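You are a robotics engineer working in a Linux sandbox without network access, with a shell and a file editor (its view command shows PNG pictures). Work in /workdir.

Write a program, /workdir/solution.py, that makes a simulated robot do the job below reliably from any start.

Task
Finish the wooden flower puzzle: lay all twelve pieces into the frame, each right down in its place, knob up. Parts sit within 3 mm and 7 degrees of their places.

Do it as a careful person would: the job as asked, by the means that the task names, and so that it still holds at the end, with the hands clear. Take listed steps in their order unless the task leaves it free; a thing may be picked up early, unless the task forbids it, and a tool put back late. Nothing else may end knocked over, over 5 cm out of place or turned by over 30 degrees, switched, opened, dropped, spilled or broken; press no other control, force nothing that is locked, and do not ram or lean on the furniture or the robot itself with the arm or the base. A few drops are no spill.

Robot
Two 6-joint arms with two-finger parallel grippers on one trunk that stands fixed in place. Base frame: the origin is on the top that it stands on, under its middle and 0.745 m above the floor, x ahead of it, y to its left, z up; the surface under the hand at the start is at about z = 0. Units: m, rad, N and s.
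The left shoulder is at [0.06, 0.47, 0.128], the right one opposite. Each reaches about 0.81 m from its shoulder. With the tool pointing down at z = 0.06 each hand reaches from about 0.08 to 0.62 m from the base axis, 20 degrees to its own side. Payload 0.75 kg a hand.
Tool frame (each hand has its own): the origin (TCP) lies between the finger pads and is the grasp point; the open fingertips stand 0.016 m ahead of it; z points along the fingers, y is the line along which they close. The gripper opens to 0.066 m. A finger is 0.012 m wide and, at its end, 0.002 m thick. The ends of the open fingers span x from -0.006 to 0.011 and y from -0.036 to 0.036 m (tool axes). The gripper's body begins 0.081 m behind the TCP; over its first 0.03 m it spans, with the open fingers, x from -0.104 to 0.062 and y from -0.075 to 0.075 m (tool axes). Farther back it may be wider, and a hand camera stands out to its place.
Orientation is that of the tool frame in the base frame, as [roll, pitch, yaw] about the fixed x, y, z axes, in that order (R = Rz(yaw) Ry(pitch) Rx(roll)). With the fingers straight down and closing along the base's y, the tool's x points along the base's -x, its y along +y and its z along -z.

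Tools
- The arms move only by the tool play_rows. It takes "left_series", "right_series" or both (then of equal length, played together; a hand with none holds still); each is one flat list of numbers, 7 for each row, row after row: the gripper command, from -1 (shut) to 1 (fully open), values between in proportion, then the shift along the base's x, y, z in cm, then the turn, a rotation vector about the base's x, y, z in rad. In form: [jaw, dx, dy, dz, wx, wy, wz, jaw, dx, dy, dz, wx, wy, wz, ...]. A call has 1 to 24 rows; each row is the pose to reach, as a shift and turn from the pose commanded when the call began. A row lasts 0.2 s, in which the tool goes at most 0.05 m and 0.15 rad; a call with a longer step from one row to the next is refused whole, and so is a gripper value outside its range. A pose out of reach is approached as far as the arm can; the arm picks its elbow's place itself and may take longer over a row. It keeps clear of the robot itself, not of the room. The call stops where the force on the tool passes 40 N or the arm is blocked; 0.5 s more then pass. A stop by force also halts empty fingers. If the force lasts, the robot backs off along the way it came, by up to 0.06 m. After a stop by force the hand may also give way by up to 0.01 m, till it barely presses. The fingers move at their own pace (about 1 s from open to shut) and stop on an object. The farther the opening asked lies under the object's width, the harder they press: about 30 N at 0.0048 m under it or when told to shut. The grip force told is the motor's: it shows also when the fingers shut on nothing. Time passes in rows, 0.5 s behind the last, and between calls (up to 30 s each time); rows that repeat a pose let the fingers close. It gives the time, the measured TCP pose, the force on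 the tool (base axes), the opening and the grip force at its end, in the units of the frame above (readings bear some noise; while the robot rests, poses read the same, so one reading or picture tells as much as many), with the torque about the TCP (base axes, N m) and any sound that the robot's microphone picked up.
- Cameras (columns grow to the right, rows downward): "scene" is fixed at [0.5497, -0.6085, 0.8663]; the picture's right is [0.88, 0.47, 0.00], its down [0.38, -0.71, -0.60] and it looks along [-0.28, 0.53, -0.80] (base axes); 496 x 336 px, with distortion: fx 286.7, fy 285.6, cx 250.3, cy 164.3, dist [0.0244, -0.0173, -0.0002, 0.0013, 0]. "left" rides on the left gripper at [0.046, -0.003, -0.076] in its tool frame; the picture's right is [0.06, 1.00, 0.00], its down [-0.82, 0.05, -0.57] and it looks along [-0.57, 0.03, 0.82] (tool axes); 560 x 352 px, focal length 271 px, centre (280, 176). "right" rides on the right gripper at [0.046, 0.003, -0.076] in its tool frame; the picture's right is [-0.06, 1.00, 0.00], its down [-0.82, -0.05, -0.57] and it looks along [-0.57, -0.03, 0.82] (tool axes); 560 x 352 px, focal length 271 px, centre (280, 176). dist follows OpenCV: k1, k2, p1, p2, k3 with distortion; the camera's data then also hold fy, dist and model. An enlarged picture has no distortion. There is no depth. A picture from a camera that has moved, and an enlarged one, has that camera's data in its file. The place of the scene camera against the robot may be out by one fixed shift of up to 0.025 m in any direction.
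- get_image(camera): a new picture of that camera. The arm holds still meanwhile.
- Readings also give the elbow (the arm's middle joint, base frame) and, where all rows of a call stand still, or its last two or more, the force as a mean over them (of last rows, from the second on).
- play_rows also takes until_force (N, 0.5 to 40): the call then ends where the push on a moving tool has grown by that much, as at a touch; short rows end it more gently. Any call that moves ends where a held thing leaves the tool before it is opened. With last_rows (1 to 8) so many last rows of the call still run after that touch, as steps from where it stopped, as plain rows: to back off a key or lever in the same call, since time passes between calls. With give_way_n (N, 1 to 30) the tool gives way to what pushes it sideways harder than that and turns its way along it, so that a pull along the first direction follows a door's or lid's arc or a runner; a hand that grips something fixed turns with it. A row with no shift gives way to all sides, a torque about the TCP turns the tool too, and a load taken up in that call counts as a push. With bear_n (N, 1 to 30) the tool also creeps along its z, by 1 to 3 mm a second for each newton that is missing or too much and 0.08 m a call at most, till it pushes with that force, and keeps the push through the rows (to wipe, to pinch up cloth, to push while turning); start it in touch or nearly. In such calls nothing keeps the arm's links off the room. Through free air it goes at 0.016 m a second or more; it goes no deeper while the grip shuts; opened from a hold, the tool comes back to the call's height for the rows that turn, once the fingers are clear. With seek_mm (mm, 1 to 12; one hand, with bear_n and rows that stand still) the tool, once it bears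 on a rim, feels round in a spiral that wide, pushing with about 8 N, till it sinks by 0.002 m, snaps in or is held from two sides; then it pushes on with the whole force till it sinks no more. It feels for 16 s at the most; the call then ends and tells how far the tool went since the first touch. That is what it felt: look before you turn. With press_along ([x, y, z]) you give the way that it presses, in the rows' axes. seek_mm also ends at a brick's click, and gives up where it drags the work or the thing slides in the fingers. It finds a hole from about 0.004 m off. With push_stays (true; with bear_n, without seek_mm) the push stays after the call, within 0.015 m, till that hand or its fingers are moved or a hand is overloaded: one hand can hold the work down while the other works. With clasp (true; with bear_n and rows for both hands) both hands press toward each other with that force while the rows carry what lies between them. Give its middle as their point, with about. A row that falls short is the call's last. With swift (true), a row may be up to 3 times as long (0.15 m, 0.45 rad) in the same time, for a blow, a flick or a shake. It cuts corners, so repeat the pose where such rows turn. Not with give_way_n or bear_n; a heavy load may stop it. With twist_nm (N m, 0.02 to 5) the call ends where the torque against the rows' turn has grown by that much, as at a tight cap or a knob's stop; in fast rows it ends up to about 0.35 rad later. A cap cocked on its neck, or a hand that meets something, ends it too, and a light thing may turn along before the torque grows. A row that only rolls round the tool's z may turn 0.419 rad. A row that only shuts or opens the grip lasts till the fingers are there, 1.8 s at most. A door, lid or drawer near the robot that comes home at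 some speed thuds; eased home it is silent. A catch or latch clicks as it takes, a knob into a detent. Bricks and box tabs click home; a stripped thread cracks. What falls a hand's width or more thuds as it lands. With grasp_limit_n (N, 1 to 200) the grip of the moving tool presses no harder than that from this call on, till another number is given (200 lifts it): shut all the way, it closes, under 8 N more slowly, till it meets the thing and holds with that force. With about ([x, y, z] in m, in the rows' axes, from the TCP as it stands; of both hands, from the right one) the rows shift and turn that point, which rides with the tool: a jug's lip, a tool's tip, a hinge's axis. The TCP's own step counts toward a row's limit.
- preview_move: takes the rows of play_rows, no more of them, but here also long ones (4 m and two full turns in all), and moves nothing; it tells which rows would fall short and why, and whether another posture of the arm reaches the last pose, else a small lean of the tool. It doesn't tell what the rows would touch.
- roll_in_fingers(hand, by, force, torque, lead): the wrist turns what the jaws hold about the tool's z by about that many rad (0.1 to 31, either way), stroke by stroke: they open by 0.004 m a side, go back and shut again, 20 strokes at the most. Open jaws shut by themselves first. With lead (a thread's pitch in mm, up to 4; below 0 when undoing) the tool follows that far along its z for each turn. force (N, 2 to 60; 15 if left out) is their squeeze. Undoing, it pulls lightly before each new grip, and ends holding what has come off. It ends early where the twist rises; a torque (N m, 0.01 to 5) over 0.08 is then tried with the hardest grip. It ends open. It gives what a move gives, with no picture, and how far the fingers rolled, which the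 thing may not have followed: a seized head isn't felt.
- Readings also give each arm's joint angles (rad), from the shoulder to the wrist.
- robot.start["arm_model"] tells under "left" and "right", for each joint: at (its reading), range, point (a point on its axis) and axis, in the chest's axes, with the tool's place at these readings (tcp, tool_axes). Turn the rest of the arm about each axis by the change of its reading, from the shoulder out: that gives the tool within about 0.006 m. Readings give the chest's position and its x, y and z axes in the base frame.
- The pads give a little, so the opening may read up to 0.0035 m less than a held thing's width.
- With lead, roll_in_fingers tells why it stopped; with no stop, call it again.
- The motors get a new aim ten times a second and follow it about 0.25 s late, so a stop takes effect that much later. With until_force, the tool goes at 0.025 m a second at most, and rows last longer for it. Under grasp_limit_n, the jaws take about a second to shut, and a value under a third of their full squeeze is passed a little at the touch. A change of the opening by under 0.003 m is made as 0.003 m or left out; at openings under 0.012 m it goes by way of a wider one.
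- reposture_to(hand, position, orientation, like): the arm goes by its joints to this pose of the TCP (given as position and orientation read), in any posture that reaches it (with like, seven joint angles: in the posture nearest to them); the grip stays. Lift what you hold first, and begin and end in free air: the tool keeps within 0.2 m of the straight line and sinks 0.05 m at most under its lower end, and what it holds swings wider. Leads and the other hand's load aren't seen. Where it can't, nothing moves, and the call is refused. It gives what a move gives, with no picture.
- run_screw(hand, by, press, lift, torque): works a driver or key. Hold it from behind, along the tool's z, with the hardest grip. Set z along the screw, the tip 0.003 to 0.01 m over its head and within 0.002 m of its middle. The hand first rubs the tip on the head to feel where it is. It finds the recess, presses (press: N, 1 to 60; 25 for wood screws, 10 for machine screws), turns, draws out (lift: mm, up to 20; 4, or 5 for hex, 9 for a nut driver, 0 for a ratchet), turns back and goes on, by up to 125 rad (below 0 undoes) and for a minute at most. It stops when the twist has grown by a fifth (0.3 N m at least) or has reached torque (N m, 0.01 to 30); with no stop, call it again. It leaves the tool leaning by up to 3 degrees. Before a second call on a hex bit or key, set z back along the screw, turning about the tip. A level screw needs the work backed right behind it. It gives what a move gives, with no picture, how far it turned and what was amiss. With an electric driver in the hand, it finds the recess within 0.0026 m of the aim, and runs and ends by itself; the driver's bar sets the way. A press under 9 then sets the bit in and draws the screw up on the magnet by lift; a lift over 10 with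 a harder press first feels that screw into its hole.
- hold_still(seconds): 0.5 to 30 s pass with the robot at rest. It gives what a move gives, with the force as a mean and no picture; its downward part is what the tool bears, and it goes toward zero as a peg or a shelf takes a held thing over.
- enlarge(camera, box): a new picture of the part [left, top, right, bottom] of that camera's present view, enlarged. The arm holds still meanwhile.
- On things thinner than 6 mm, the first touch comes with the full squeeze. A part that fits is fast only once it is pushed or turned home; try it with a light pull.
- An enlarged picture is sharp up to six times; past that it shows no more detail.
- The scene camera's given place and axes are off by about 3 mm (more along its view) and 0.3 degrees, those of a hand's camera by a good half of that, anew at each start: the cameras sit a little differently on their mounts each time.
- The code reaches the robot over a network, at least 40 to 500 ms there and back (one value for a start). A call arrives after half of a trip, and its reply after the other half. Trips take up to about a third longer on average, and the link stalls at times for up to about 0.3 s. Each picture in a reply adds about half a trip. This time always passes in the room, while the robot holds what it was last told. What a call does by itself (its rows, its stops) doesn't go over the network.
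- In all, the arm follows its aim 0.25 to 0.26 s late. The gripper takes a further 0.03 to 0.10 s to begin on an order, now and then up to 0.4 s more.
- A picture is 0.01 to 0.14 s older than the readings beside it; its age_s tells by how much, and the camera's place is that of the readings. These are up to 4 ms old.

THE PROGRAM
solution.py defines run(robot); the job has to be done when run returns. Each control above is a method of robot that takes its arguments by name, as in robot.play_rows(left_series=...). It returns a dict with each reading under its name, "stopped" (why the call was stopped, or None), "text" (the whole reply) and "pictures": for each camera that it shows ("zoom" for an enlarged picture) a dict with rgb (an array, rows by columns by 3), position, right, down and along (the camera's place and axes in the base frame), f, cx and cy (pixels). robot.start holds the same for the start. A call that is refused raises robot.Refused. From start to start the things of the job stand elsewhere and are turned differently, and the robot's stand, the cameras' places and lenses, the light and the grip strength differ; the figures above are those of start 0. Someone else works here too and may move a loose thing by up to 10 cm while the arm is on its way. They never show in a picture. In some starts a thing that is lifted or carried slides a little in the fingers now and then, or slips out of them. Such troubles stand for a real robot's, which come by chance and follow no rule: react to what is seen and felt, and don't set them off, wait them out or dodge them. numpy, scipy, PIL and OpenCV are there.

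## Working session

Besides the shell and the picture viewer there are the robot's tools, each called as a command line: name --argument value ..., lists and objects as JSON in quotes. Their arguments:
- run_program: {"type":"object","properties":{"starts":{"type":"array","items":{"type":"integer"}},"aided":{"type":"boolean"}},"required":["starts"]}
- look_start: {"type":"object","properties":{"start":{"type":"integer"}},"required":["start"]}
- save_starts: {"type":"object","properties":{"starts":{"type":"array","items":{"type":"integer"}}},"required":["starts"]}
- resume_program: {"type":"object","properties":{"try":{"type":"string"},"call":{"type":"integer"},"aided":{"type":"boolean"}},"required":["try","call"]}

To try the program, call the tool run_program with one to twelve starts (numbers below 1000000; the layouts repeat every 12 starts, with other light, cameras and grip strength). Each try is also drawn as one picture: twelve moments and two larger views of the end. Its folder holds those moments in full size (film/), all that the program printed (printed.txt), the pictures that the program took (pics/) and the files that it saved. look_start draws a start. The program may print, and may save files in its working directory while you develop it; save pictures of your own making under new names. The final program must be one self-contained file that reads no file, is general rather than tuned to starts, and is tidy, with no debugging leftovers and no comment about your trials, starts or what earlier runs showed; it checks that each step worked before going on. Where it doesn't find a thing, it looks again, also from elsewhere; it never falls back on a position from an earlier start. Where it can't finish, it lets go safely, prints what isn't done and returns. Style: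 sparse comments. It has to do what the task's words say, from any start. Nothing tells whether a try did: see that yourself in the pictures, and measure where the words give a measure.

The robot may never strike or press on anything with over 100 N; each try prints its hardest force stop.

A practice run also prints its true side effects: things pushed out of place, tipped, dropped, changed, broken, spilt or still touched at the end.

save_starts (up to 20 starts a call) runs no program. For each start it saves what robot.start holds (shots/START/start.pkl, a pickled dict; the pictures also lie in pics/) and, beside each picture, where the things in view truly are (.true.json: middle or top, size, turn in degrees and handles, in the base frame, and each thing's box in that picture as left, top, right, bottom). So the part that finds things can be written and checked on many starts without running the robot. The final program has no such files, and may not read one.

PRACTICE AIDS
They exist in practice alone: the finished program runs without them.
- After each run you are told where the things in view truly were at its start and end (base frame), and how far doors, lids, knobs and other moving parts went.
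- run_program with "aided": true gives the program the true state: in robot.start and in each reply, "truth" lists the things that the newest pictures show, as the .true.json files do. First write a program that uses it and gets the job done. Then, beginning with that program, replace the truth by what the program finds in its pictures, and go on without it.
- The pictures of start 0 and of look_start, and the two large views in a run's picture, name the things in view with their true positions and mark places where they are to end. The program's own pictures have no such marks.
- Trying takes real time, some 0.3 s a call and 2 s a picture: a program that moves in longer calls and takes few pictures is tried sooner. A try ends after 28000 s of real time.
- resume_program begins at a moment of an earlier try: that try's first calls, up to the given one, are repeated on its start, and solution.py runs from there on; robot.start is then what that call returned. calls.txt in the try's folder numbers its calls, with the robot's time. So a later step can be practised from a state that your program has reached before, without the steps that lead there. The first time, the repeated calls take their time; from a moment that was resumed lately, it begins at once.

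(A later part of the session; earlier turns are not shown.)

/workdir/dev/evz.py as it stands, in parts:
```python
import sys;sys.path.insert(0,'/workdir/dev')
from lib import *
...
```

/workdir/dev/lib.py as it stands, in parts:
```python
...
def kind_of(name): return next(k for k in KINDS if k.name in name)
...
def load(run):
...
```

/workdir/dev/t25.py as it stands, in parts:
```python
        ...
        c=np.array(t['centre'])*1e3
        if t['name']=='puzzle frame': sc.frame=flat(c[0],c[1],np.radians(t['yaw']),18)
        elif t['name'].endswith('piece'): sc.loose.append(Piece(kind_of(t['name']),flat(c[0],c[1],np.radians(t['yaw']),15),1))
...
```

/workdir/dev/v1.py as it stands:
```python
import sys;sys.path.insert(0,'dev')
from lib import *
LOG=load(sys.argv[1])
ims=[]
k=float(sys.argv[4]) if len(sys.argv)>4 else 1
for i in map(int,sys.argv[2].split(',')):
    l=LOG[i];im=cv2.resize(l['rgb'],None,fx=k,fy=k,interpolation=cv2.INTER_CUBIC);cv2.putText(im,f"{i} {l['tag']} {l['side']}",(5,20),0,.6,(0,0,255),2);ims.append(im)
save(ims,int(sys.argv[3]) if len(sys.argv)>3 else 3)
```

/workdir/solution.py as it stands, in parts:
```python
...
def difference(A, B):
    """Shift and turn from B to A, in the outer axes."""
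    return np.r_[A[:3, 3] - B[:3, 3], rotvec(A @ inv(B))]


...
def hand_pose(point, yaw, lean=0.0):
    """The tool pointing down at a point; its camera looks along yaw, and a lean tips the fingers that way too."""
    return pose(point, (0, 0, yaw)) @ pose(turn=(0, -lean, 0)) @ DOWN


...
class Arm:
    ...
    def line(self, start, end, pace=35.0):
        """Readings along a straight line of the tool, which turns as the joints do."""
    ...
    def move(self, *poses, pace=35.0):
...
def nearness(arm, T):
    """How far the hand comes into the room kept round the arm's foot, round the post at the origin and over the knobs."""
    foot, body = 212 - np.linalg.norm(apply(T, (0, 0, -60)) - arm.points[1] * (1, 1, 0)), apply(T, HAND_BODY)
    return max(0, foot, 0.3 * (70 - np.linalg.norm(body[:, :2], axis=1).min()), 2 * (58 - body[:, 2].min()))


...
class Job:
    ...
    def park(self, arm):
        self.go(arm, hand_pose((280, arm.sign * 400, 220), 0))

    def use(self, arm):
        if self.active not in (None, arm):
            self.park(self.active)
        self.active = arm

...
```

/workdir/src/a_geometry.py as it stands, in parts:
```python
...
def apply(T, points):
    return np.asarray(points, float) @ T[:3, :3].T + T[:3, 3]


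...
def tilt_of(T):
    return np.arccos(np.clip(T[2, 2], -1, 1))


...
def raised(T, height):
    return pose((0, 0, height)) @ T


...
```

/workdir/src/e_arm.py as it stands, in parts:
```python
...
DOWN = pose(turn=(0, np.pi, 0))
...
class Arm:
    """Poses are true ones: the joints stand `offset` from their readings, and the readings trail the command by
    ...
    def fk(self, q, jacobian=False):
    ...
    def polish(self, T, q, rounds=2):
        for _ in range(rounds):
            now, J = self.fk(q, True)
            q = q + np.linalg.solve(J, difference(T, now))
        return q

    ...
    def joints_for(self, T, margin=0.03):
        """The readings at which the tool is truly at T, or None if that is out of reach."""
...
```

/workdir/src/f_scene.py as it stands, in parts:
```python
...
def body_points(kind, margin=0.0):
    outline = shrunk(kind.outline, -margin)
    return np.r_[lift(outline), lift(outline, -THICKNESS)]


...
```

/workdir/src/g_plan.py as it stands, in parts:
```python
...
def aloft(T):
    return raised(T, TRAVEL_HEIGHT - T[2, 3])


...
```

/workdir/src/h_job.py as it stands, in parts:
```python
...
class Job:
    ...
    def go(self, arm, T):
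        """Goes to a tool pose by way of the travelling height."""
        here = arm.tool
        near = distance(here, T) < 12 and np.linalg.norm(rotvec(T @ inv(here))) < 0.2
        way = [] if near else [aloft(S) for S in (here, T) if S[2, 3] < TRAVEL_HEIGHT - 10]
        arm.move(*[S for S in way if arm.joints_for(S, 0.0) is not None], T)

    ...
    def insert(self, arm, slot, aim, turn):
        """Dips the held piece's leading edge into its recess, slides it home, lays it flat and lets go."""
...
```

```bash
cd /workdir && sed -n '48,67p;142,156p;316,362p' runs/030_start203/notes.txt | cut -c1-420; python dev/v1.py 030_start203 59,60,61,62,63,64,142,143,144,145,146,147 3 0.8
```

```text
[60 419s] inspect small leaf 0.53 92 [  -0.4   -1.1  -18.6 -118.5 -177.5   -6.2]
[60 419s] ===== small leaf 3 left 0.29 None False [60.  13.8]
[61 427s] pick 32 0.43 86 [  0.9  -0.2  -0.7 -17.  -11.5 -13.3] [  1.1   0.9   0.8 -12.4  10.4   1.5]
[62 431s] pick 0 0.42 73 [-0.  -0.6  0.1 -1.   8.6  1.2] [ 0.4 -0.3  0.9 -4.3  9.6  6.3]
[62 435s] aim [0. 0. 0. 0. 0. 0.] 0.5
[63 439s] held 0.04 50 [   1.7   -0.8   -4.6 -125.4   57.1 -128.9]
[63 439s] SETBACK the small leaf does not show in the fingers
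[63 477s] descent a(2.4 -0.5 z33.5 y-6 t-8 F0) a(2.1 -0.7 z31.5 y-0 t-10 F1) a(1.6 -0.8 z29.5 y-1 t-12 F0) a(-0.1 -0.0 z27.3 y2 t-12 F0) a(-0.4 0.4 z24.8 y0 t-12 F1) a(-1.6 -0.9 z20.9 y3 t3 F-1) a(-0.7 0.0 z19.4 y3 t1 F-1) a(0.3 0.4 z16.6 y2 t-0 F1) l(-0.1 0.3 z15.4 y2 t-2 F0) l(0.4 0.8 z14.0 y-2 t-2 F0) l(0.3 0.7 z13.8 y-2 t-2 F0) l(-0.2 0.7 z12.1 y-2 t-0 F0) l(-0.3 0.9 z10.2 y-4 t-0 F-1) l(-0.4 1.0 z8.7 y-5 t-2 F0)
[64 486s] inspect small leaf 0.1 89 [  0.    0.2   0.2 -31.4 127.8 200.3]
[65 489s] inspect small leaf 0.13 91 [ -12.3   -5.9   -1.6  563.8    6.5 2270.4]
[66 494s] inspect small leaf 0.12 90 [ -14.3   -5.5    2.4  118.3 -157.4 -692.8]
[67 499s] inspect small leaf 0.15 80 [  -4.3    6.2   -0.6 -355.6    5.1 -555. ]
[68 507s] inspect small leaf 0.18 85 [ -11.     5.3   -1.3  415.2 -167.1 -691.2]
[69 511s] SETBACK the small leaf is not where it was
[70 519s] inspect small leaf 0.03 80 [  1.7  -0.1  -0.1  -0.2  -5.5 -29.9]
[71 522s] inspect small leaf 0.02 81 [  0.2  -0.6   0.1 -10.9 -11.1 -16.3]
[72 526s] inspect small leaf 0.03 81 [  0.8  -0.3  -0.1 -12.9  38.3   4.4]
[73 531s] inspect small leaf 0.02 86 [  0.7   0.3  -0.  -18.4  18.1 -22. ]
[74 539s] inspect small leaf 0.02 92 [-1.7  0.3  0.6  7.6 16.3 19.3]
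[75 543s] SETBACK the small leaf is not where it was
[139 1006s] track 1 0.51 364 [-0.4  0.5 -0.5 -1.6 -0.6 -1.3]
[140 1006s] check! petal 6 0.29 0.67 87 3.7 [-0.1  0.7  0.2 -3.8 -0.1 -0.5]
[142 1020s] inspect petal 0.69 91 [  2.6   1.8  -7.9 -29.3   9.3 -19.7]
[142 1020s] ===== petal 7 left 0.6 None False [270.   20.6]
[143 1027s] pick 32 0.57 82 [-0.7  0.1 -0.   3.2 -0.7 -1.6] [-0.8 -0.9  0.  -2.5  3.9  2.6]
[144 1034s] pick 0 0.6 68 [-0.6 -0.2  0.4  4.7  0.5 -1.8] [ -2.    1.5  -1.5 -17.7  -4.9   0.8]
[144 1039s] aim [0.1 0.2 0.  0.  0.  1.7] 0.24
[145 1043s] held 0.02 41 [ 0.9  1.8 -1.8 -1.4  2.3 31.1]
[145 1043s] SETBACK the petal does not show in the fingers
[145 1074s] descent a(0.4 -1.1 z29.8 y1 t4 F0) a(-0.3 0.5 z27.4 y-3 t2 F0) a(0.3 0.5 z25.6 y1 t0 F2) a(0.2 0.8 z23.6 y-3 t-0 F1) a(0.1 1.1 z20.7 y-9 t0 F1) a(0.6 0.3 z19.0 y-9 t0 F-0) a(0.6 0.1 z16.5 y-7 t-2 F1) l(-0.4 0.3 z13.8 y-9 t-0 F0) l(-0.4 -0.7 z13.2 y-9 t-0 F1) l(-0.5 -0.5 z11.2 y-9 t-0 F-0) l(-0.6 -0.5 z10.3 y-7 t-0 F-1) l(-0.4 -0.5 z8.6 y-7 t-1 F-0) l(-1.5 -0.4 z7.6 y-6 t1 F-1) l(-0.2 -0.8 z6.3 y-2 t-1 F-1
[147 1087s] inspect petal 0.6 45 [-24.6  23.9  -7.6  -2.5  -7.3 341.3]
[147 1087s] ===== petal 7 left 2.81 None False [210.   20.6]
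[148 1095s] pick 32 0.42 81 [  1.4   1.6   2.7 -41.9   4.1   5.6] [  0.8  -1.1   2.  -21.5   1.2  -0.6]
[149 1098s] pick 0 0.52 79 [-2.5 -1.  -3.  50.3 -6.8 -8.5] [ -1.   -0.3  -0.5 -14.3   4.5   0.5]
[149 1103s] aim [0.1 0.2 0.  0.  0.  1.7] 0.24
[370 2090s] track 1 0.43 507 [-0.6 -0.7  0.9  4.8 -5.4  1.8]
[371 2090s] check! large leaf 0 3.98 0.59 137 3.1 [   6.6   -3.     4.8 -133.3  -60.6 -243.5]
[372 2090s] check long leaf 1 0.34 0.6 119 3.2 [ 0.7  0.5  0.4  0.  11.6  4.3]
[373 2090s] check broad leaf 2 None 0.15 102 4.6 [ -2.9   1.8  -0.9 -12.8  65.8  14.3]
[374 2095s] track 1 0.4 752 [ 1.3 -0.5 -1.2 -5.3  0.5  3.1]
[375 2095s] check! large leaf 0 None 0.2 144 3.2 [  5.6  -3.4   9.  -93.3 105.1  -7. ]
[376 2099s] track 1 0.4 474 [-1.6  0.3  1.6  5.8  1.7 -1.6]
[377 2099s] check! large leaf 0 3.91 0.58 125 3.2 [   6.7   -3.1    4.5 -130.4  -62.7 -246.4]
[378 2111s] track 1 0.47 181 [ 0.4 -1.3 -0.6  1.9  2.8 -6.5]
[379 2111s] inspect large leaf 0.51 144 [ 0.1 -1.  -0.1 -5.4 -4.1  5.5]
[379 2111s] ===== large leaf 0 right 0.12 None False [315.   0.]
[380 2120s] pick 32 0.54 122 [ 0.2 -0.3 -1.2 -0.1 -2.4  2.7] [-1.1 -0.3 -2.6  0.2  5.9 -0.6]
[381 2124s] pick 0 0.51 110 [-0.1 -0.7  0.3  3.2 12.8 -4.7] [-0.4 -2.8  0.7  3.2  6.2  3.3]
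[381 2130s] aim [0. 0. 0. 0. 0. 0.] 0.5
[382 2131s] held 0.46 53 [ -0.    0.   -0.   11.  -10.7  41.6]
[383 2131s] track 1 0.48 188 [-0.4  0.7  0.2 -9.2 -3.3  8. ]
[384 2144s] held 0.48 53 [-0.   0.   0.1  3.4 -1.8  1.3]
[386 2144s] track 2 0.54 142 [-0.4  0.2 -0.6  2.1 13.1 -2.6]
[386 2179s] descent way166 cam-147 t(-1.0 2.0 z17.2 y4 t6 F-2) t(0.0 0.6 z16.5 y6 t4 F1) t(0.5 0.4 z16.1 y6 t2 F-1) t(0.4 -0.2 z15.8 y0 t1 F-1) l(0.1 -0.4 z15.8 y-1 t4 F-1) l(-0.2 -0.6 z15.6 y-1 t4 F-1) l(-0.0 -0.5 z14.4 y-3 t6 F0) l(-0.4 -0.6 z14.0 y-3 t7 F0) l(0.8 -0.3 z11.9 y-2 t5 F-1) l(0.7 -0.3 z11.4 y-4 t7 F0) l(0.6 -0.3 z11.1 y-4 t7 F-1) l(0.2 -0.5 z9.5 y-4 t8 F0) l(0.3 -0.7 z8.8 y-4 t9 F1) l(0.1 -0.5 z8.0 y-5
[386 2182s] descent e(1.9 2.9 z0.1 y1 t5 F2) e(2.0 2.8 z0.2 y1 t4 F2) e(2.0 2.8 z0.2 y1 t4 F1) | tilt [  2.6 -10.8]
[387 2193s] track 1 0.39 490 [ -0.6  -1.2   1.    3.8 -12.5   6.5]
[388 2193s] check! large leaf 0 0.57 0.54 140 3.1 [ -0.3   0.5   1.   -4.8  -4.  -14. ]
[389 2198s] track 1 0.46 305 [-0.6  0.4  0.1 -1.5  6.8 -1.6]
[390 2198s] check long leaf 1 0.23 0.59 116 3.2 [ 0.3  0.2 -0.2  7.8  6.3  7.5]
[391 2198s] check! stalk 4 0.71 0.56 123 2.0 [  0.3   1.1  -1.1 -26.    8.1   2.2]
[392 2202s] track 1 0.5 293 [ 0.1 -0.8 -0.5  7.1 -8.2 -6.8]
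[393 2202s] check! broad leaf 2 None 0.2 113 4.1 [-1.6  0.5 -0.1 21.4  1.2  4.9]
[394 2206s] track 1 0.53 208 [ -0.3   1.6  -0.7 -10.6   7.6   6.7]
[395 2206s] check! broad leaf 2 None 0.21 111 4.0 [   1.4   -0.9    1.  -125.8  -54.5  -55.3]
[396 2210s] track 1 0.45 404 [ 0.8 -2.3 -0.5 16.3 -1.6 -2. ]
[397 2210s] check! broad leaf 2 None 0.21 115 3.9 [ -1.5  -1.8   3.4 101.5   0.3  16.1]
[398 2214s] track 1 0.58 182 [  0.6   3.5   0.1 -19.6  -3.2  -0.6]
[399 2214s] check! broad leaf 2 None 0.22 111 3.4 [  -0.1    1.2   -1.6 -187.3 -105.9  -79.1]
[400 2226s] track 1 0.44 745 [ 1.4 -2.8 -0.3  2.9  4.2  2.4]
[400 2226s] inspect broad leaf 0.23 118 [ -0.3   0.8   0.5  12.4  32.1 -10.1]
[401 2230s] track 1 0.45 432 [ 0.1 -0.4 -0.1  3.2 -0.6  0.7]
[401 2230s] inspect broad leaf 0.22 118 [ -0.3   1.1   0.1  55.6  53.1 -26.6]
[402 2234s] track 1 0.5 561 [-0.3  0.2  0.2 -1.7 -0.1 -3. ]
[403 2234s] inspect broad leaf 0.07 117 [  -1.3    2.6    0.7   -8.8 -164.4   16.9]
[404 2242s] track 1 0.38 493 [-0.1 -0.2 -0.1 -4.6  2.  -0. ]
[405 2242s] inspect broad leaf 0.13 109 [ -4.8  -0.5   2.6 206.1 133.4 103.4]
[406 2250s] track 1 0.34 702 [-0.5  0.  -1.   9.3 -3.4  0.4]
[407 2250s] inspect broad leaf 0.2 100 [   1.9   -1.3    5.1 -173.2  -57.7  -34.7]
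[408 2257s] SETBACK the broad leaf is not where it was
[409 2264s] track 1 0.45 678 [-0.1  1.1  1.3 -5.3  0.1  3.9]
[410 2264s] check petal 6 0.18 0.65 78 4.0 [-0.1  0.4  0.2 -1.2 -1.6 -4.3]
[411 2264s] check! petal 8 0.17 0.66 91 4.0 [ 0.3 -0.2  0.3  2.6  3.5 -0.1]
```

View /workdir/pics/sheet.png

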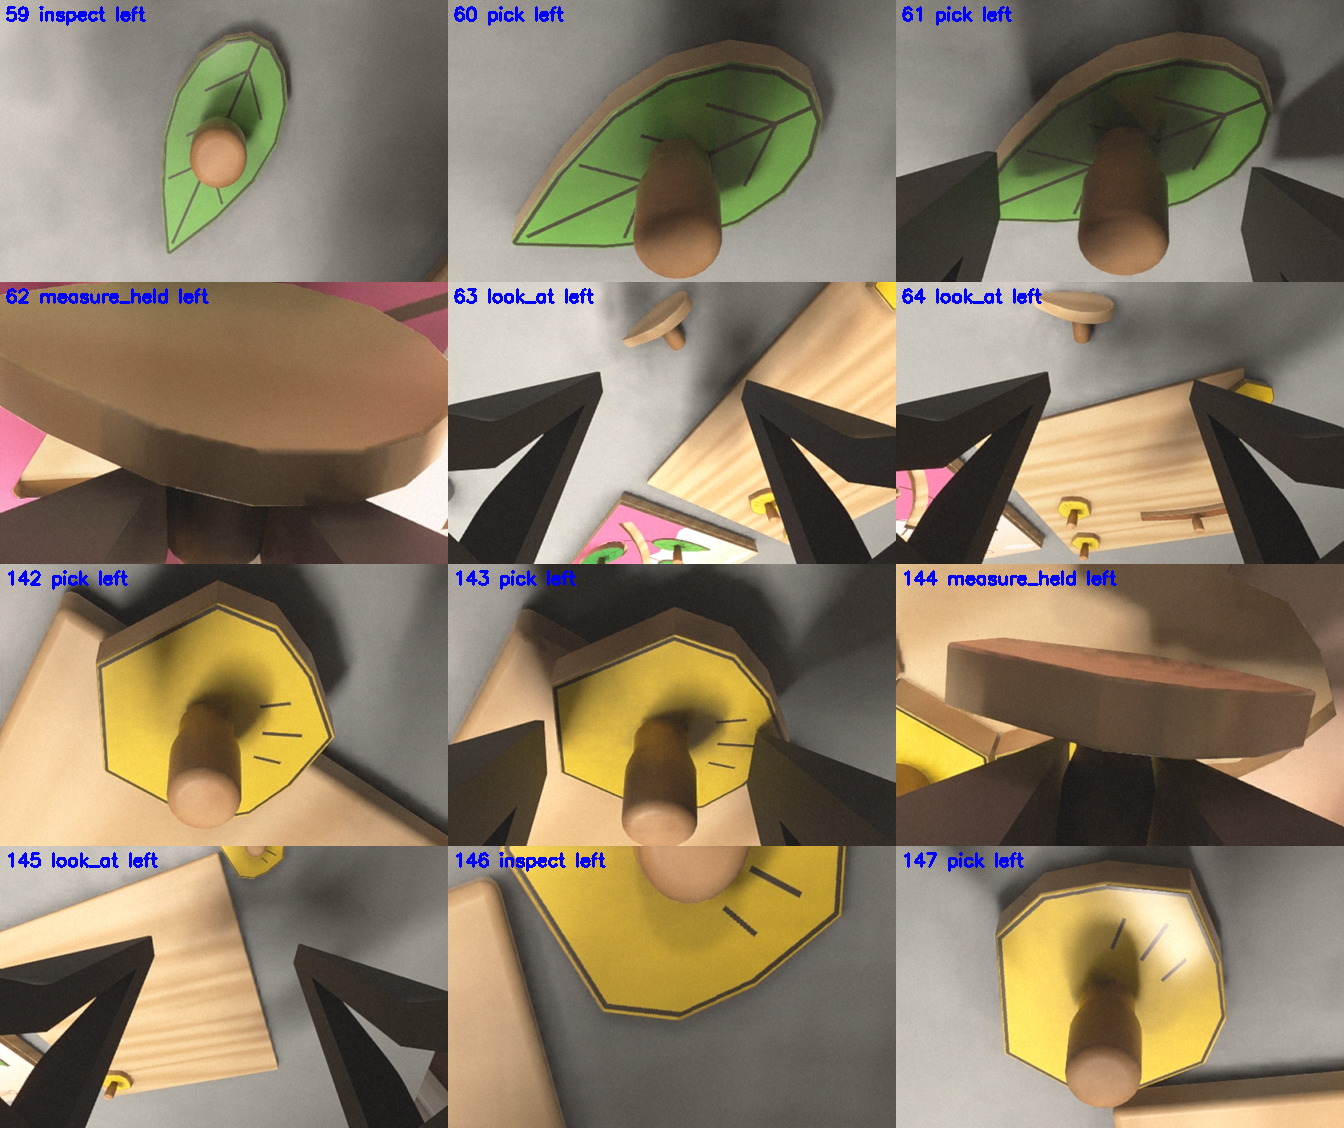

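```bash
cd /workdir && python - <<'EOF'
import sys;sys.path.insert(0,'/workdir/dev')
from lib import *
L=load('030_start203')
last={}
for i,l in enumerate(L):
    for t in l['truth'] or []:
        if t['name'] in('large leaf piece','broad leaf piece','puzzle frame','small leaf piece'):
            key=(t['centre'],t['yaw'],t['tilt'])
            o=last.get(t['name'])
            if o is None or np.abs(np.subtract(o[0][0],key[0])).max()>0.002 or abs(o[0][2]-key[2])>2:
                print(i,'prev seen',o and o[1],l['tag'],l['side'],l['call'],t['name'],key)
            last[t['name']]=(key,i)
for i in range(281,296):
    l=L[i];print(i,l['tag'],l['side'],l['call'],l['tool'][:3,3],l['q'],round(tilt_of(l['tool']@DOWN),2))
EOF
cat dev/slips.py; python dev/slips.py '0[23][0789]_*' 2>&1 | tail -40
```

```text
0 prev seen None search_frame right 4 puzzle frame ([0.323, -0.021, 0.009], -88.0, 0)
0 prev seen None search_frame right 4 large leaf piece ([0.321, 0.283, 0.022], 8.0, 0)
0 prev seen None search_frame right 4 broad leaf piece ([0.277, -0.385, 0.022], 111.0, 0)
0 prev seen None search_frame right 4 small leaf piece ([0.162, 0.29, 0.014], -82.0, 0)
29 prev seen 28 measure_held left 76 large leaf piece ([0.251, -0.001, 0.064], -96.0, 5)
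31 prev seen 30 measure_held left 83 large leaf piece ([0.248, -0.001, 0.041], -96.0, 5)
34 prev seen 33 look_at left 116 large leaf piece ([0.249, -0.002, 0.027], -96.0, 0)
51 prev seen 50 measure_held right 194 broad leaf piece ([0.359, 0.018, 0.062], -7.0, 8)
53 prev seen 52 measure_held right 202 broad leaf piece ([0.351, 0.021, 0.046], -8.0, 6)
56 prev seen 55 look_at right 238 broad leaf piece ([0.353, 0.021, 0.027], -8.0, 0)
62 prev seen 61 measure_held left 254 large leaf piece ([0.243, -0.009, 0.03], -109.0, 8)
62 prev seen 61 measure_held left 254 small leaf piece ([0.273, -0.046, 0.051], -140.0, 101)
63 prev seen 62 look_at left 289 small leaf piece ([0.158, 0.29, 0.009], -113.0, 109)
106 prev seen 105 look_at right 506 puzzle frame ([0.322, -0.024, 0.009], -88.0, 0)
106 prev seen 105 look_at right 506 broad leaf piece ([0.353, 0.018, 0.027], -9.0, 0)
144 prev seen 143 measure_held left 675 broad leaf piece ([0.353, -0.001, 0.026], 17.0, 110)
381 prev seen 380 measure_held right 1373 large leaf piece ([0.248, -0.001, 0.066], -95.0, 4)
383 prev seen 382 measure_held right 1385 large leaf piece ([0.249, -0.001, 0.044], -96.0, 5)
386 prev seen 385 look_at right 1425 puzzle frame ([0.32, -0.025, 0.009], -88.0, 0)
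386 prev seen 385 look_at right 1425 large leaf piece ([0.246, -0.006, 0.027], -97.0, 0)
281 survey left 1180 [201.71 301.88 235.01] [ 0.91 -0.42  1.96 -0.07  1.67 -1.  ] 0.09
282 survey left 1182 [298.9   35.53 241.22] [ 1.07  0.67  0.5  -0.07  2.05 -0.85] 0.1
283 look_at right 1185 [274.21 -53.13 102.75] [ 1.07  0.42  1.38  0.07  1.3  -0.08] 0.0
284 inspect right 1186 [274.2  -53.14 102.65] [ 1.07  0.42  1.38  0.07  1.3  -0.08] 0.0
285 look_at right 1188 [241.14 -55.65 106.46] [ 1.13  0.37  1.45  0.08  1.29 -0.72] 0.01
286 inspect right 1189 [241.14 -55.53 106.57] [ 1.13  0.37  1.45  0.08  1.29 -0.72] 0.01
287 look_at right 1191 [292.82 -78.15 103.48] [1.02 0.37 1.46 0.06 1.26 0.55] 0.02
288 inspect right 1192 [292.84 -78.25 103.58] [1.02 0.37 1.46 0.06 1.26 0.55] 0.02
289 look_at right 1194 [293.46 -20.33 108.79] [ 1.07  0.59  1.09  0.07  1.46 -1.47] 0.03
290 inspect right 1195 [293.57 -20.2  108.89] [ 1.07  0.59  1.09  0.07  1.46 -1.47] 0.03
291 look_at right 1198 [299.19 -18.47  91.66] [1.07 0.58 1.16 0.05 1.36 1.32] 0.02
292 inspect right 1199 [299.14 -18.28  92.16] [1.07 0.58 1.16 0.05 1.36 1.32] 0.02
293 inspect right 1201 [275.61 -48.01 222.55] [ 1.06  0.43  0.97  0.1   1.71 -0.08] 0.03
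294 survey right 1203 [ 220.95 -168.68  244.88] [ 1.02 -0.04  1.55  0.14  1.62  0.95] 0.07
295 survey right 1205 [ 378.96 -172.18  245.01] [0.7  0.33 1.05 0.14 1.79 0.66] 0.09
import sys,re,glob
import numpy as np
for run in sorted(glob.glob('/workdir/runs/'+sys.argv[1])):
    sc=[]
    for l in open(run+'/notes.txt'):
        m=re.match(r'\[(\d+) (\d+)s\] held ([\d.]+) (\d+) (.*)',l)
        if m:
            sc.append(float(m[3]))
            if '[' not in m[5]: print(run[-12:],l.strip());continue
            v=np.array(m[5].strip('[] ').split(),float)
            if abs(v[2])>2.5 or np.hypot(*v[3:5])>70 or abs(v[5])>70 or np.hypot(*v[:2])>3 or float(m[3])<0.38: print(run[-12:],l.strip())
        if ' STOP ' in l or ' SOUND ' in l: print(run[-12:],l.strip()[:300])
s/027_start4 [232 1254s] held 0.68 35 [ -0.1   2.7   2.2 100.5  46.9 -11. ]
/028_start13 [72 384s] held 0.44 38 [  0.9   1.6  -3.4 -22.1 -16.8  -0.9]
/028_start15 [81 503s] held 0.85 69 [  1.3  -0.4   0.2  70.1  18.4 -30.7]
/028_start15 [94 588s] held 0.69 35 [ 1.2 -0.2 -3.2 -5.4 -9.1  4.1]
/028_start15 [129 800s] held 0.87 35 [  1.1   0.1  -4.3   1.8 -15.5   2.4]
/028_start17 [113 659s] held 0.72 43 [ -1.   -1.7   0.4  -5.2   8.9 -95.9]
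/028_start17 [212 1152s] held 0.43 39 [  1.3   0.4   4.   10.7 -69.2   3.3]
/028_start17 [215 1154s] held 0.37 40 [-0.6 -0.4 -1.6 25.  15.5 16.8]
/028_start22 [65 394s] held 0.37 32 [-0.   0.3  0.4  4.6 10.3 -7.8]
/028_start22 [67 400s] held 0.36 33 [ 0.  -0.  -0.1  1.5  1.4 -0.8]
/028_start23 [32 165s] held 0.38 66 [ 0.4  0.6  0.7 -3.1 -3.6 80.4]
/028_start23 [56 302s] held 0.17 25 [ -1.9   2.6   5.2  48.1  11.5 -19. ]
/028_start23 [62 357s] held 0.61 31 [  -0.    -0.8    0.3  -26.8   44.1 -122.8]
Traceback (most recent call last):
  File "/workdir/dev/slips.py", line 5, in <module>
    for l in open(run+'/notes.txt'):
             ~~~~^^^^^^^^^^^^^^^^^^
FileNotFoundError: [Errno 2] No such file or directory: '/workdir/runs/029_start100/notes.txt'
```

```bash
cd /workdir && sed -n '248,256p;668,677p' runs/030_start203/calls.txt; cat > dev/path.py <<'EOF'
import sys;sys.path.insert(0,'/workdir/dev')
from lib import *
class Fake:
    def __init__(s,n): s.start=pickle.load(open(f'/workdir/shots/{n}/start.pkl','rb'))
def mkarm(l,n):
    a=Arm(Fake(n),l['side']);a.q=l['q'].copy();a.offset=a.polish(l['tool'],a.q,5)-a.q;a.command=a.q.copy();return a
if __name__=='__main__':
  for run,n,i in (('030_start203',11,61),('030_start203',11,143),('028_start23',11,54)):
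    L=load(run);l,m=L[i],L[i+1];print(l['tag'],m['tag'],l['side'])
    a=mkarm(l,n);held=m['held']
    here=raised(l['tool'],45);a.q=a.joints_for(here,0.0);T=m['tool']
    print('from',here[:3,3],a.q,'to',T[:3,3],m['q'],[a.joints_for(aloft(S),0.0) is not None for S in (here,T)])
    def drive(path):
        for q in path:
            S=a.fk(q+a.offset);print('   ',S[:3,3],q,'tilt',round(tilt_of(S@DOWN),2),'low',apply(S@held,body_points(kind_of(m['load'])))[:,2].min().round(1))
    a.drive=drive
    Job.go(None,a,T)
EOF
python dev/path.py
```

```text
248 429.8 s play_rows
249 430.9 s play_rows
250 431.3 s enlarge
251 433.1 s play_rows
252 435.0 s play_rows
253 438.6 s play_rows
254 439.0 s enlarge
255 443.8 s play_rows
256 445.5 s play_rows
668 1032.9 s play_rows
669 1034.0 s play_rows
670 1034.4 s enlarge
671 1035.7 s play_rows
672 1037.1 s play_rows
673 1038.8 s play_rows
674 1043.0 s play_rows
675 1043.3 s enlarge
676 1048.5 s play_rows
677 1050.2 s play_rows
pick measure_held left
from [160.78 290.62  74.39] [ 1.21 -0.51  2.61 -0.23  0.87  0.85] to [273.13 -55.24  65.73] [ 1.23  0.75  0.97 -0.18  1.33  0.3 ] [True, True]
    [160.78 290.62  95.  ] [ 1.21 -0.55  2.56 -0.22  0.96  0.82] tilt 0.26 low 65.5
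    [170.96 259.22  95.01] [ 1.22 -0.42  2.46 -0.23  0.93  0.8 ] tilt 0.25 low 65.5
    [181.15 227.81  95.01] [ 1.22 -0.29  2.36 -0.23  0.92  0.77] tilt 0.25 low 65.0
    [191.35 196.39  95.02] [ 1.23 -0.18  2.25 -0.23  0.92  0.73] tilt 0.25 low 64.5
    [201.56 164.96  95.02] [ 1.23 -0.07  2.13 -0.23  0.94  0.68] tilt 0.24 low 64.1
    [211.77 133.52  95.02] [ 1.23  0.04  2.   -0.23  0.97  0.64] tilt 0.24 low 63.6
    [221.98 102.08  95.01] [ 1.23  0.14  1.87 -0.22  1.01  0.58] tilt 0.23 low 63.2
    [232.2   70.63  95.01] [ 1.23  0.24  1.72 -0.21  1.06  0.53] tilt 0.23 low 62.8
    [242.42  39.18  95.  ] [ 1.23  0.35  1.56 -0.2   1.12  0.47] tilt 0.22 low 62.4
    [252.64   7.72  95.  ] [ 1.23  0.46  1.38 -0.2   1.19  0.41] tilt 0.22 low 62.0
    [262.88 -23.75  95.  ] [ 1.23  0.58  1.17 -0.19  1.29  0.35] tilt 0.21 low 61.6
    [273.13 -55.24  95.  ] [ 1.23  0.73  0.9  -0.18  1.41  0.29] tilt 0.2 low 61.3
    [273.13 -55.24  65.73] [ 1.23  0.75  0.97 -0.18  1.33  0.3 ] tilt 0.2 low 32.0
    [273.13 -55.24  65.73] [ 1.23  0.75  0.97 -0.18  1.33  0.3 ] tilt 0.2 low 32.0
pick measure_held left
from [251.92 395.74  78.  ] [ 0.06 -0.52  2.62  0.38  0.9  -1.32] to [362.89 -73.61  60.61] [ 1.05  0.76  1.01 -0.01  0.98  0.32] [True, True]
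    [251.92 395.74  95.  ] [ 0.06 -0.56  2.58  0.36  0.97 -1.28] tilt 0.35 low 65.7
    [259.84 362.08  95.05] [ 0.26 -0.49  2.54  0.32  0.9  -1.06] tilt 0.34 low 65.5
    [267.74 328.46  95.09] [ 0.42 -0.42  2.48  0.28  0.85 -0.86] tilt 0.33 low 65.3
    [275.64 294.88  95.1 ] [ 0.54 -0.33  2.41  0.24  0.8  -0.68] tilt 0.32 low 65.1
    [283.53 261.32  95.11] [ 0.64 -0.24  2.33  0.2   0.78 -0.53] tilt 0.32 low 65.0
    [291.43 227.79  95.11] [ 0.73 -0.15  2.23  0.16  0.77 -0.4 ] tilt 0.32 low 64.9
    [299.34 194.27  95.1 ] [ 0.79 -0.06  2.13  0.12  0.77 -0.28] tilt 0.32 low 64.8
    [307.26 160.76  95.08] [ 0.85  0.03  2.03  0.09  0.78 -0.18] tilt 0.32 low 64.7
    [315.18 127.27  95.07] [ 0.89  0.12  1.91  0.07  0.8  -0.08] tilt 0.33 low 64.6
    [323.12  93.78  95.05] [0.93 0.21 1.79 0.05 0.82 0.  ] tilt 0.33 low 64.5
    [331.06  60.29  95.04] [0.96 0.3  1.65 0.03 0.85 0.08] tilt 0.34 low 64.2
    [339.01  26.82  95.02] [0.99 0.4  1.51 0.01 0.89 0.15] tilt 0.35 low 64.0
    [346.96  -6.66  95.01] [1.01 0.5  1.35 0.   0.94 0.21] tilt 0.37 low 63.7
    [354.93 -40.14  95.01] [ 1.03  0.61  1.16 -0.    0.99  0.27] tilt 0.38 low 63.3
    [362.89 -73.61  95.  ] [ 1.05  0.74  0.94 -0.01  1.07  0.32] tilt 0.4 low 62.9
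    [362.89 -73.61  60.61] [ 1.05  0.76  1.01 -0.01  0.98  0.32] tilt 0.4 low 28.5
    [362.89 -73.61  60.61] [ 1.05  0.76  1.01 -0.01  0.98  0.32] tilt 0.4 low 28.5
pick measure_held left
from [161.23 290.93  73.94] [ 1.21 -0.51  2.61 -0.23  0.87  0.82] to [281.43 -55.09  70.25] [ 1.21  0.76  0.94 -0.17  1.34  0.27] [True, True]
    [161.23 290.93  95.  ] [ 1.21 -0.56  2.56 -0.21  0.96  0.8 ] tilt 0.26 low 66.4
    [172.09 259.54  95.02] [ 1.21 -0.42  2.46 -0.22  0.93  0.77] tilt 0.25 low 66.4
    [182.98 228.14  95.04] [ 1.21 -0.29  2.36 -0.22  0.92  0.74] tilt 0.25 low 66.0
    [193.88 196.72  95.05] [ 1.21 -0.18  2.25 -0.22  0.92  0.7 ] tilt 0.24 low 65.5
    [204.79 165.28  95.05] [ 1.21 -0.07  2.13 -0.22  0.94  0.65] tilt 0.24 low 65.1
    [215.71 133.84  95.05] [ 1.21  0.04  2.   -0.21  0.97  0.61] tilt 0.23 low 64.7
    [226.64 102.39  95.04] [ 1.21  0.14  1.86 -0.21  1.01  0.55] tilt 0.23 low 64.3
    [237.58  70.92  95.03] [ 1.21  0.24  1.71 -0.2   1.06  0.5 ] tilt 0.22 low 63.9
    [248.52  39.45  95.02] [ 1.21  0.35  1.55 -0.19  1.12  0.44] tilt 0.21 low 63.5
    [259.48   7.96  95.01] [ 1.21  0.46  1.37 -0.18  1.2   0.39] tilt 0.21 low 63.1
    [270.44 -23.55  95.  ] [ 1.21  0.59  1.15 -0.17  1.29  0.33] tilt 0.2 low 62.8
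    [281.43 -55.09  95.  ] [ 1.21  0.74  0.88 -0.16  1.42  0.26] tilt 0.2 low 62.5
    [281.43 -55.09  70.25] [ 1.21  0.76  0.94 -0.17  1.34  0.27] tilt 0.2 low 37.8
    [281.43 -55.09  70.25] [ 1.21  0.76  0.94 -0.17  1.34  0.27] tilt 0.2 low 37.8
```

```bash
cd /workdir && cat > dev/sag.py <<'EOF'
import sys;sys.path.insert(0,'/workdir/dev')
from lib import *
R=[]
for run in sorted(glob.glob('/workdir/runs/'+sys.argv[1])):
    L=load(run.split('/')[-1])
    for i,l in enumerate(L[:-2]):
        m=L[i+1]
        if l['tag']=='pick' and m['tag']=='measure_held':
            sh=np.array([60,470 if l['side']=='left' else -470])
            r0,r1=(np.linalg.norm(x['tool'][:2,3]-sh) for x in(l,m))
            P=m['tool']@m['held']
            R.append((r0,r1,P[2,3]-65,l['side']=='left',int(run.split('start')[1])))
R=np.array(R);print(len(R))
d=R[:,1]-R[:,0]
for a in range(-200,400,50):
    k=(d>=a)&(d<a+50)
    if k.any(): print(a,k.sum(),np.percentile(R[k,2],[0,10,50,90,100]))
A=np.c_[np.ones(len(R)),d*R[:,1]/1e5];c=np.linalg.lstsq(A,R[:,2],rcond=None)[0];print(c,(R[:,2]-A@c).std())
print(R[np.argsort(R[:,2])[:12]])
EOF
python dev/sag.py '0[23][078]_start*' 2>&1 | tail -32; grep -n "sag" dev/*.py | head -20
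```

```text
Traceback (most recent call last):
  File "/workdir/dev/sag.py", line 5, in <module>
    L=load(run.split('/')[-1])
  File "/workdir/dev/lib.py", line 44, in load
    out=[];f=open(run+'/log.pkl','rb')
             ~~~~^^^^^^^^^^^^^^^^^^^^^
FileNotFoundError: [Errno 2] No such file or directory: '/workdir/runs/020_start4/log.pkl'
dev/x_ins1.py:21:    arm.command=arm.q+arm.sag
dev/x_rep.py:6:        q0=a.q.copy();c0=a.q+a.sag
dev/x_stiff.py:10:    c0=a.q+a.sag
dev/x_stiff.py:15:    q0=a.q.copy();s=a.sag.copy()
```

```bash
cd /workdir && sed -i "s#for run in sorted(glob.glob('/workdir/runs/'+sys.argv\[1\])):#for run in sorted(r for g in sys.argv[1:] for r in glob.glob('/workdir/runs/'+g)):#" dev/sag.py && python dev/sag.py '027_*' '028_*' '030_*'; ls runs/030_start203; head -c 600 runs/030_start203/calls.txt; cat dev/x_collect.py | head -60
```

```text
354
-200 1 [-7.1 -7.1 -7.1 -7.1 -7.1]
-100 3 [3.22 3.35 3.88 4.86 5.11]
-50 26 [-6.69 -5.54 -2.63  0.8   1.9 ]
0 45 [-8.74 -3.8  -0.16  4.68  6.  ]
50 32 [-6.81 -4.32 -2.46  0.54  2.7 ]
100 50 [-8.56 -6.49 -3.24 -0.2   3.76]
150 58 [-19.31  -9.58  -4.15   0.88   3.77]
200 35 [-15.54 -12.37  -5.48  -2.4    1.27]
250 32 [-16.64 -14.74  -7.81  -1.5    0.39]
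300 33 [-30.34 -23.56 -12.11  -8.08  -3.2 ]
350 30 [-25.78 -21.67 -15.7   -7.51  -1.5 ]
[-0.38 -5.84] 5.034676051619937
[[204.89 612.64 -31.5    1.   107.  ]
 [163.31 475.06 -30.34   0.   209.  ]
 [175.97 476.03 -28.62   0.   207.  ]
 [181.2  482.18 -26.56   0.    15.  ]
 [205.78 622.3  -25.79   1.   203.  ]
 [193.3  586.83 -25.78   1.    22.  ]
 [166.08 476.58 -23.9    0.    17.  ]
 [191.01 548.5  -23.12   0.   105.  ]
 [188.14 616.29 -22.96   1.   209.  ]
 [168.57 528.68 -22.28   1.   204.  ]
 [152.   495.91 -22.22   0.    12.  ]
 [205.05 559.44 -21.6    1.   105.  ]]
calls.txt
film
film.png
log.pkl
notes.txt
pics
printed.txt
solution.py
1 2.5 s play_rows
2 5.2 s play_rows
3 9.0 s play_rows
4 9.4 s get_image
5 13.2 s play_rows
6 13.6 s get_image
7 17.8 s play_rows
8 18.2 s get_image
9 24.5 s play_rows
10 25.5 s play_rows
11 25.9 s get_image
12 30.6 s play_rows
13 30.9 s get_image
14 35.9 s play_rows
15 36.3 s get_image
16 41.4 s play_rows
17 45.1 s play_rows
18 45.5 s get_image
19 51.7 s play_rows
20 52.0 s get_image
21 57.8 s play_rows
22 58.1 s get_image
23 65.4 s play_rows
24 66.5 s play_rows
25 66.9 s get_image
26 74.2 s play_rows
27 74.5 s get_image
28 82.2 s play_rows
29 82.6 s get_image
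30 90.6 s play_rows
31 94.3 s plaimport pickle
np.set_printoptions(precision=1,suppress=True,linewidth=170)
LOG=[]
_look=Arm.look
def look(self,box=None,tag=''):
    v=_look(self,box)
    LOG.append(dict(tag=tag,side=self.side,rgb=v.rgb,f=v.f,cx=v.centre[0]+.5,cy=v.centre[1]+.5,camera=v.camera,mount=self.mount,opening=self.opening,q=self.q.copy(),tool=self.tool))
    return v
Arm.look=look
def run(robot):
    arms=[Arm(robot,s) for s in ('right','left')]
    truth=robot.start['truth']
    for a in arms:
        assert a.move(hand_pose((280,a.sign*400,220),0))
    frame=None
    try:
      for a in arms:
        sc=[]
        for x,y,yaw in ((350,90,-np.pi/2),(330,0,-0.5),(400,150,-1.2),(260,100,-0.7)):
            assert a.move(hand_pose((x,a.sign*y,240),a.sign*yaw,0.0))
            v=a.look(tag='find'); f=find_frame(v); sc.append(round(f.score,2))
            if f.score>.45: break
        a.sightings.append((a.q.copy(),inv(f.T)@v.camera))
        frame=calibrate(arms,f.T if frame is None else frame)
        to=unit(a.points[1,:2]-frame[:2,3]); radial=np.arctan2(*(-to)[::-1])
        near=frame[:2,3]+to*max(20,np.linalg.norm(a.points[1,:2]-frame[:2,3])-500)
        for turn,z,side in ((1.3,130,0),(2.5,100,30),(0,90,-30),(-1.3,150,-20),(-2.5,110,20)):
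            p=near+outward(to)*side
            ok=a.move(hand_pose((*p,z),radial+turn*a.sign*-1))
            v=a.look(tag='cal'); f=refit_frame(v,frame); sc.append(round(f.score,2))
            if f.score>.4:
                a.sightings.append((a.q.copy(),inv(f.T)@v.camera)); frame=calibrate(arms,frame)
        print(a.side,*sc)
        a.move(hand_pose((280,a.sign*400,220),0))
      t=truth[0]
      print('frame err',frame[:2,3]-1e3*np.array(t['centre'][:2]),(np.degrees(yaw_of(frame))-t['yaw']).round(1),'rms',np.sqrt((calibrate.misfit**2).mean(0)),*[a.offset*1e3 for a in arms])
      for a in arms:
        for x,y,yaw in ((380,170,0),(220,170,0),(380,330,0),(220,300,0),(330,480,0),(460,300,0),(200,200,-a.sign*1.5),(330,150,a.sign*1.5)):
            ok=a.move(hand_pose((x,a.sign*y,240),yaw,-0.1)); a.look(tag='survey')
        for t in truth:
            if 'board' in t['name'] or 'frame' in t['name'] or 'piece' not in t['name']: continue
            c=np.array(t['centre'])*1e3
            if (c[1]-frame[1,3])*a.sign<0: continue
            radial=np.arctan2(*(c[:2]-a.points[1,:2])[::-1])
            T=hand_pose((c[0]+15*np.cos(radial),c[1]+15*np.sin(radial),85),radial)
            ok=a.move(T); v=a.look(tag='near '+t['name']); LOG[-1]['truth']=t
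            u=v.pixels(apply(inv(v.camera),c)); r=(max(t['size'])*500+12)*271/apply(inv(v.camera),c)[2]
            box=[max(0,u[0]-r),max(0,u[1]-r),min(560,u[0]+r),min(352,u[1]+r)]
            if box[2]-box[0]>20 and box[3]-box[1]>20:
                a.look([int(b) for b in box],tag='zoom '+t['name']); LOG[-1]['truth']=t
        a.move(hand_pose((300,a.sign*300,120),0))
        if a.side=='right':
          for w in (36,12,66):
            a.grip(w); a.look(tag='jaw')
        a.move(hand_pose((280,a.sign*400,220),0))
    finally:
        pickle.dump((truth,frame,LOG),open('log.pkl','wb'))
```

```bash
cd /workdir && cp -r src backup/src_g && cat > dev/x_grav.py <<'EOF'

import pickle
def note(*a): pass
def trace(*a): pass
def run(robot):
    job=Job(robot);R=[];rng=np.random.default_rng(1)
    for a in job.arms: job.park(a)
    for a in job.arms:
        job.use(a);n=0
        while n<45:
            T=hand_pose((rng.uniform(120,520),a.sign*rng.uniform(-120,480),rng.uniform(150,200)),rng.uniform(-3,3),rng.uniform(-.35,.35))
            if a.joints_for(T,0.08) is None or nearness(a,T)>5 or np.hypot(*T[:2,3])<230: continue
            n+=1;q0=a.q.copy()
            try: a.move(T)
            except Setback as s: print(s);continue
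            goal=a.joints_for(T);path=a.line(q0,goal)
            prev=path[-2] if len(path)>1 else q0
            R.append(dict(side=a.side,q0=q0,q=a.q.copy(),cmd=a.command.copy(),goal=goal,prev=prev,J=a.fk(a.q,True)[1],err=difference(a.tool,T)))
    job.use(None)
    pickle.dump(R,open('grav.pkl','wb'))
EOF
cat src/[a-h]_*.py dev/x_grav.py > solution.py && python -m py_compile solution.py
```

```text
(no output)
```

run_program --starts '[203,209,200]' --aided true

```text
start 203: the program ran to its end; ended at 476 s after 133 calls; force stops 0; side effects: none; picture: runs/031_start203/film.png
truly, at the start (base frame, m): puzzle frame middle [0.323, -0.021, 0.009], turned -88.0 degrees; yellow petal piece middle [0.434, 0.188, 0.022], turned 40.0 degrees; yellow petal piece middle [0.35, 0.204, 0.022], turned -160.0 degrees; yellow petal piece middle [0.256, 0.4, 0.022], turned 30.0 degrees; yellow petal piece middle [0.433, -0.367, 0.022], turned -127.0 degrees; yellow petal piece middle [0.36, -0.424, 0.022], turned -28.0 degrees; yellow petal piece middle [0.16, -0.356, 0.014], turned -159.0 degrees; orange middle piece middle [0.353, -0.252, 0.022], turned -79.0 degrees; large leaf piece middle [0.321, 0.283, 0.022], turned 8.0 degrees; long leaf piece middle [0.433, -0.271, 0.022], turned -114.0 degrees; broad leaf piece middle [0.277, -0.385, 0.022], turned 111.0 degrees; small leaf piece middle [0.162, 0.29, 0.014], turned -82.0 degrees; brown stalk piece middle [0.399, 0.346, 0.022], turned -93.0 degrees; puzzle parts board middle [0.35, 0.275, 0.004], turned -90.0 degrees; puzzle pieces board middle [0.355, -0.322, 0.004], turned -89.0 degrees
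truly, at the end (base frame, m): puzzle frame middle [0.323, -0.021, 0.009], turned -88.0 degrees; yellow petal piece middle [0.434, 0.188, 0.022], turned 40.0 degrees; yellow petal piece middle [0.35, 0.204, 0.022], turned -160.0 degrees; yellow petal piece middle [0.256, 0.4, 0.022], turned 30.0 degrees; yellow petal piece middle [0.433, -0.367, 0.022], turned -127.0 degrees; yellow petal piece middle [0.36, -0.424, 0.022], turned -28.0 degrees; yellow petal piece middle [0.16, -0.356, 0.014], turned -159.0 degrees; orange middle piece middle [0.353, -0.252, 0.022], turned -79.0 degrees; large leaf piece middle [0.321, 0.283, 0.022], turned 8.0 degrees; broad leaf piece middle [0.277, -0.385, 0.022], turned 111.0 degrees; small leaf piece middle [0.162, 0.29, 0.014], turned -82.0 degrees; brown stalk piece middle [0.399, 0.346, 0.022], turned -93.0 degrees; puzzle pieces board middle [0.355, -0.322, 0.004], turned -89.0 degrees; puzzle parts board middle [0.35, 0.275, 0.004], turned -90.0 degrees; yellow t-shirt middle [0.305, -0.586, 0.028], its own corners (two of the hem, then the upper outer ends) [[0.242, -0.568, 0.002], [0.271, -0.655, 0.002], [0.301, -0.682, 0.001], [0.261, -0.504, 0.001]], the middle of its top edge [0.405, -0.607, 0.002], 20% lying open

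start 209: the program ran to its end; ended at 493 s after 133 calls; force stops 0; side effects: none; picture: runs/031_start209/film.png
truly, at the start (base frame, m): puzzle frame middle [0.331, -0.028, 0.009], turned -86.0 degrees; yellow petal piece middle [0.435, 0.226, 0.022], turned -102.0 degrees; yellow petal piece middle [0.342, 0.173, 0.022], turned -120.0 degrees; yellow petal piece middle [0.433, -0.358, 0.022], turned -152.0 degrees; yellow petal piece middle [0.322, -0.431, 0.022], turned -84.0 degrees; yellow petal piece middle [0.252, -0.322, 0.022], turned 63.0 degrees; orange middle piece middle [0.35, -0.245, 0.022], turned -80.0 degrees; large leaf piece middle [0.316, 0.338, 0.022], turned 45.0 degrees; long leaf piece middle [0.469, -0.289, 0.022], turned -15.0 degrees; broad leaf piece middle [0.145, -0.327, 0.014], turned 52.0 degrees; small leaf piece middle [0.132, 0.246, 0.014], turned -3.0 degrees; brown stalk piece middle [0.484, 0.356, 0.021], turned 23.0 degrees; puzzle pieces board middle [0.35, -0.315, 0.004], turned -90.0 degrees; puzzle parts board middle [0.352, 0.282, 0.004], turned -89.0 degrees
truly, at the end (base frame, m): puzzle frame middle [0.331, -0.028, 0.009], turned -86.0 degrees; yellow petal piece middle [0.435, 0.226, 0.022], turned -102.0 degrees; yellow petal piece middle [0.342, 0.173, 0.022], turned -120.0 degrees; yellow petal piece middle [0.209, 0.35, 0.017], turned 129.0 degrees; yellow petal piece middle [0.433, -0.358, 0.022], turned -152.0 degrees; yellow petal piece middle [0.322, -0.431, 0.022], turned -84.0 degrees; yellow petal piece middle [0.252, -0.322, 0.022], turned 63.0 degrees; orange middle piece middle [0.35, -0.245, 0.022], turned -80.0 degrees; large leaf piece middle [0.316, 0.338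, 0.022], turned 45.0 degrees; long leaf piece middle [0.469, -0.289, 0.022], turned -15.0 degrees; broad leaf piece middle [0.145, -0.327, 0.014], turned 52.0 degrees; small leaf piece middle [0.132, 0.246, 0.014], turned -3.0 degrees; brown stalk piece middle [0.484, 0.356, 0.021], turned 23.0 degrees; puzzle pieces board middle [0.35, -0.315, 0.004], turned -90.0 degrees; puzzle parts board middle [0.352, 0.282, 0.004], turned -89.0 degrees; yellow t-shirt middle [0.305, -0.586, 0.028], its own corners (two of the hem, then the upper outer ends) [[0.242, -0.568, 0.002], [0.271, -0.655, 0.002], [0.301, -0.682, 0.001], [0.261, -0.504, 0.001]], the middle of its top edge [0.405, -0.607, 0.002], 20% lying open

start 200: the program ran to its end; ended at 478 s after 133 calls; force stops 0; side effects: none; picture: runs/031_start200/film.png
truly, at the start (base frame, m): puzzle frame middle [0.341, -0.006, 0.009], turned 17.0 degrees; yellow petal piece middle [0.46, 0.185, 0.022], turned -27.0 degrees; yellow petal piece middle [0.378, 0.241, 0.022], turned -156.0 degrees; yellow petal piece middle [0.267, 0.398, 0.022], turned 36.0 degrees; yellow petal piece middle [0.428, -0.399, 0.022], turned 167.0 degrees; yellow petal piece middle [0.386, -0.31, 0.022], turned 24.0 degrees; yellow petal piece middle [0.269, -0.262, 0.022], turned -110.0 degrees; orange middle piece middle [0.356, -0.2, 0.022], turned -144.0 degrees; large leaf piece middle [0.381, 0.363, 0.022], turned 74.0 degrees; long leaf piece middle [0.469, -0.297, 0.022], turned -165.0 degrees; broad leaf piece middle [0.204, -0.394, 0.014], turned -68.0 degrees; small leaf piece middle [0.263, 0.276, 0.022], turned 4.0 degrees; brown stalk piece middle [0.49, 0.34, 0.02], turned 30.0 degrees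; puzzle parts board middle [0.35, 0.275, 0.004], turned -90.0 degrees; puzzle pieces board middle [0.35, -0.315, 0.004], turned -90.0 degrees
truly, at the end (base frame, m): puzzle frame middle [0.341, -0.006, 0.009], turned 17.0 degrees; yellow petal piece middle [0.46, 0.185, 0.022], turned -27.0 degrees; yellow petal piece middle [0.378, 0.241, 0.022], turned -156.0 degrees; yellow petal piece middle [0.267, 0.398, 0.022], turned 36.0 degrees; yellow petal piece middle [0.428, -0.399, 0.022], turned 167.0 degrees; yellow petal piece middle [0.386, -0.31, 0.022], turned 24.0 degrees; yellow petal piece middle [0.269, -0.262, 0.022], turned -110.0 degrees; orange middle piece middle [0.356, -0.2, 0.022], turned -144.0 degrees; large leaf piece middle [0.381, 0.363, 0.022], turned 74.0 degrees; long leaf piece middle [0.469, -0.297, 0.022], turned -165.0 degrees; broad leaf piece middle [0.204, -0.394, 0.014], turned -68.0 degrees; small leaf piece middle [0.263, 0.276, 0.022], turned 4.0 degrees; brown stalk piece middle [0.49, 0.34, 0.02], turned 30.0 degrees; puzzle pieces board middle [0.35, -0.315, 0.004], turned -90.0 degrees; puzzle parts board middle [0.35, 0.275, 0.004], turned -90.0 degrees; yellow t-shirt middle [0.305, -0.586, 0.028], its own corners (two of the hem, then the upper outer ends) [[0.242, -0.568, 0.002], [0.271, -0.655, 0.002], [0.301, -0.682, 0.001], [0.261, -0.504, 0.001]], the middle of its top edge [0.405, -0.607, 0.002], 20% lying open
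```

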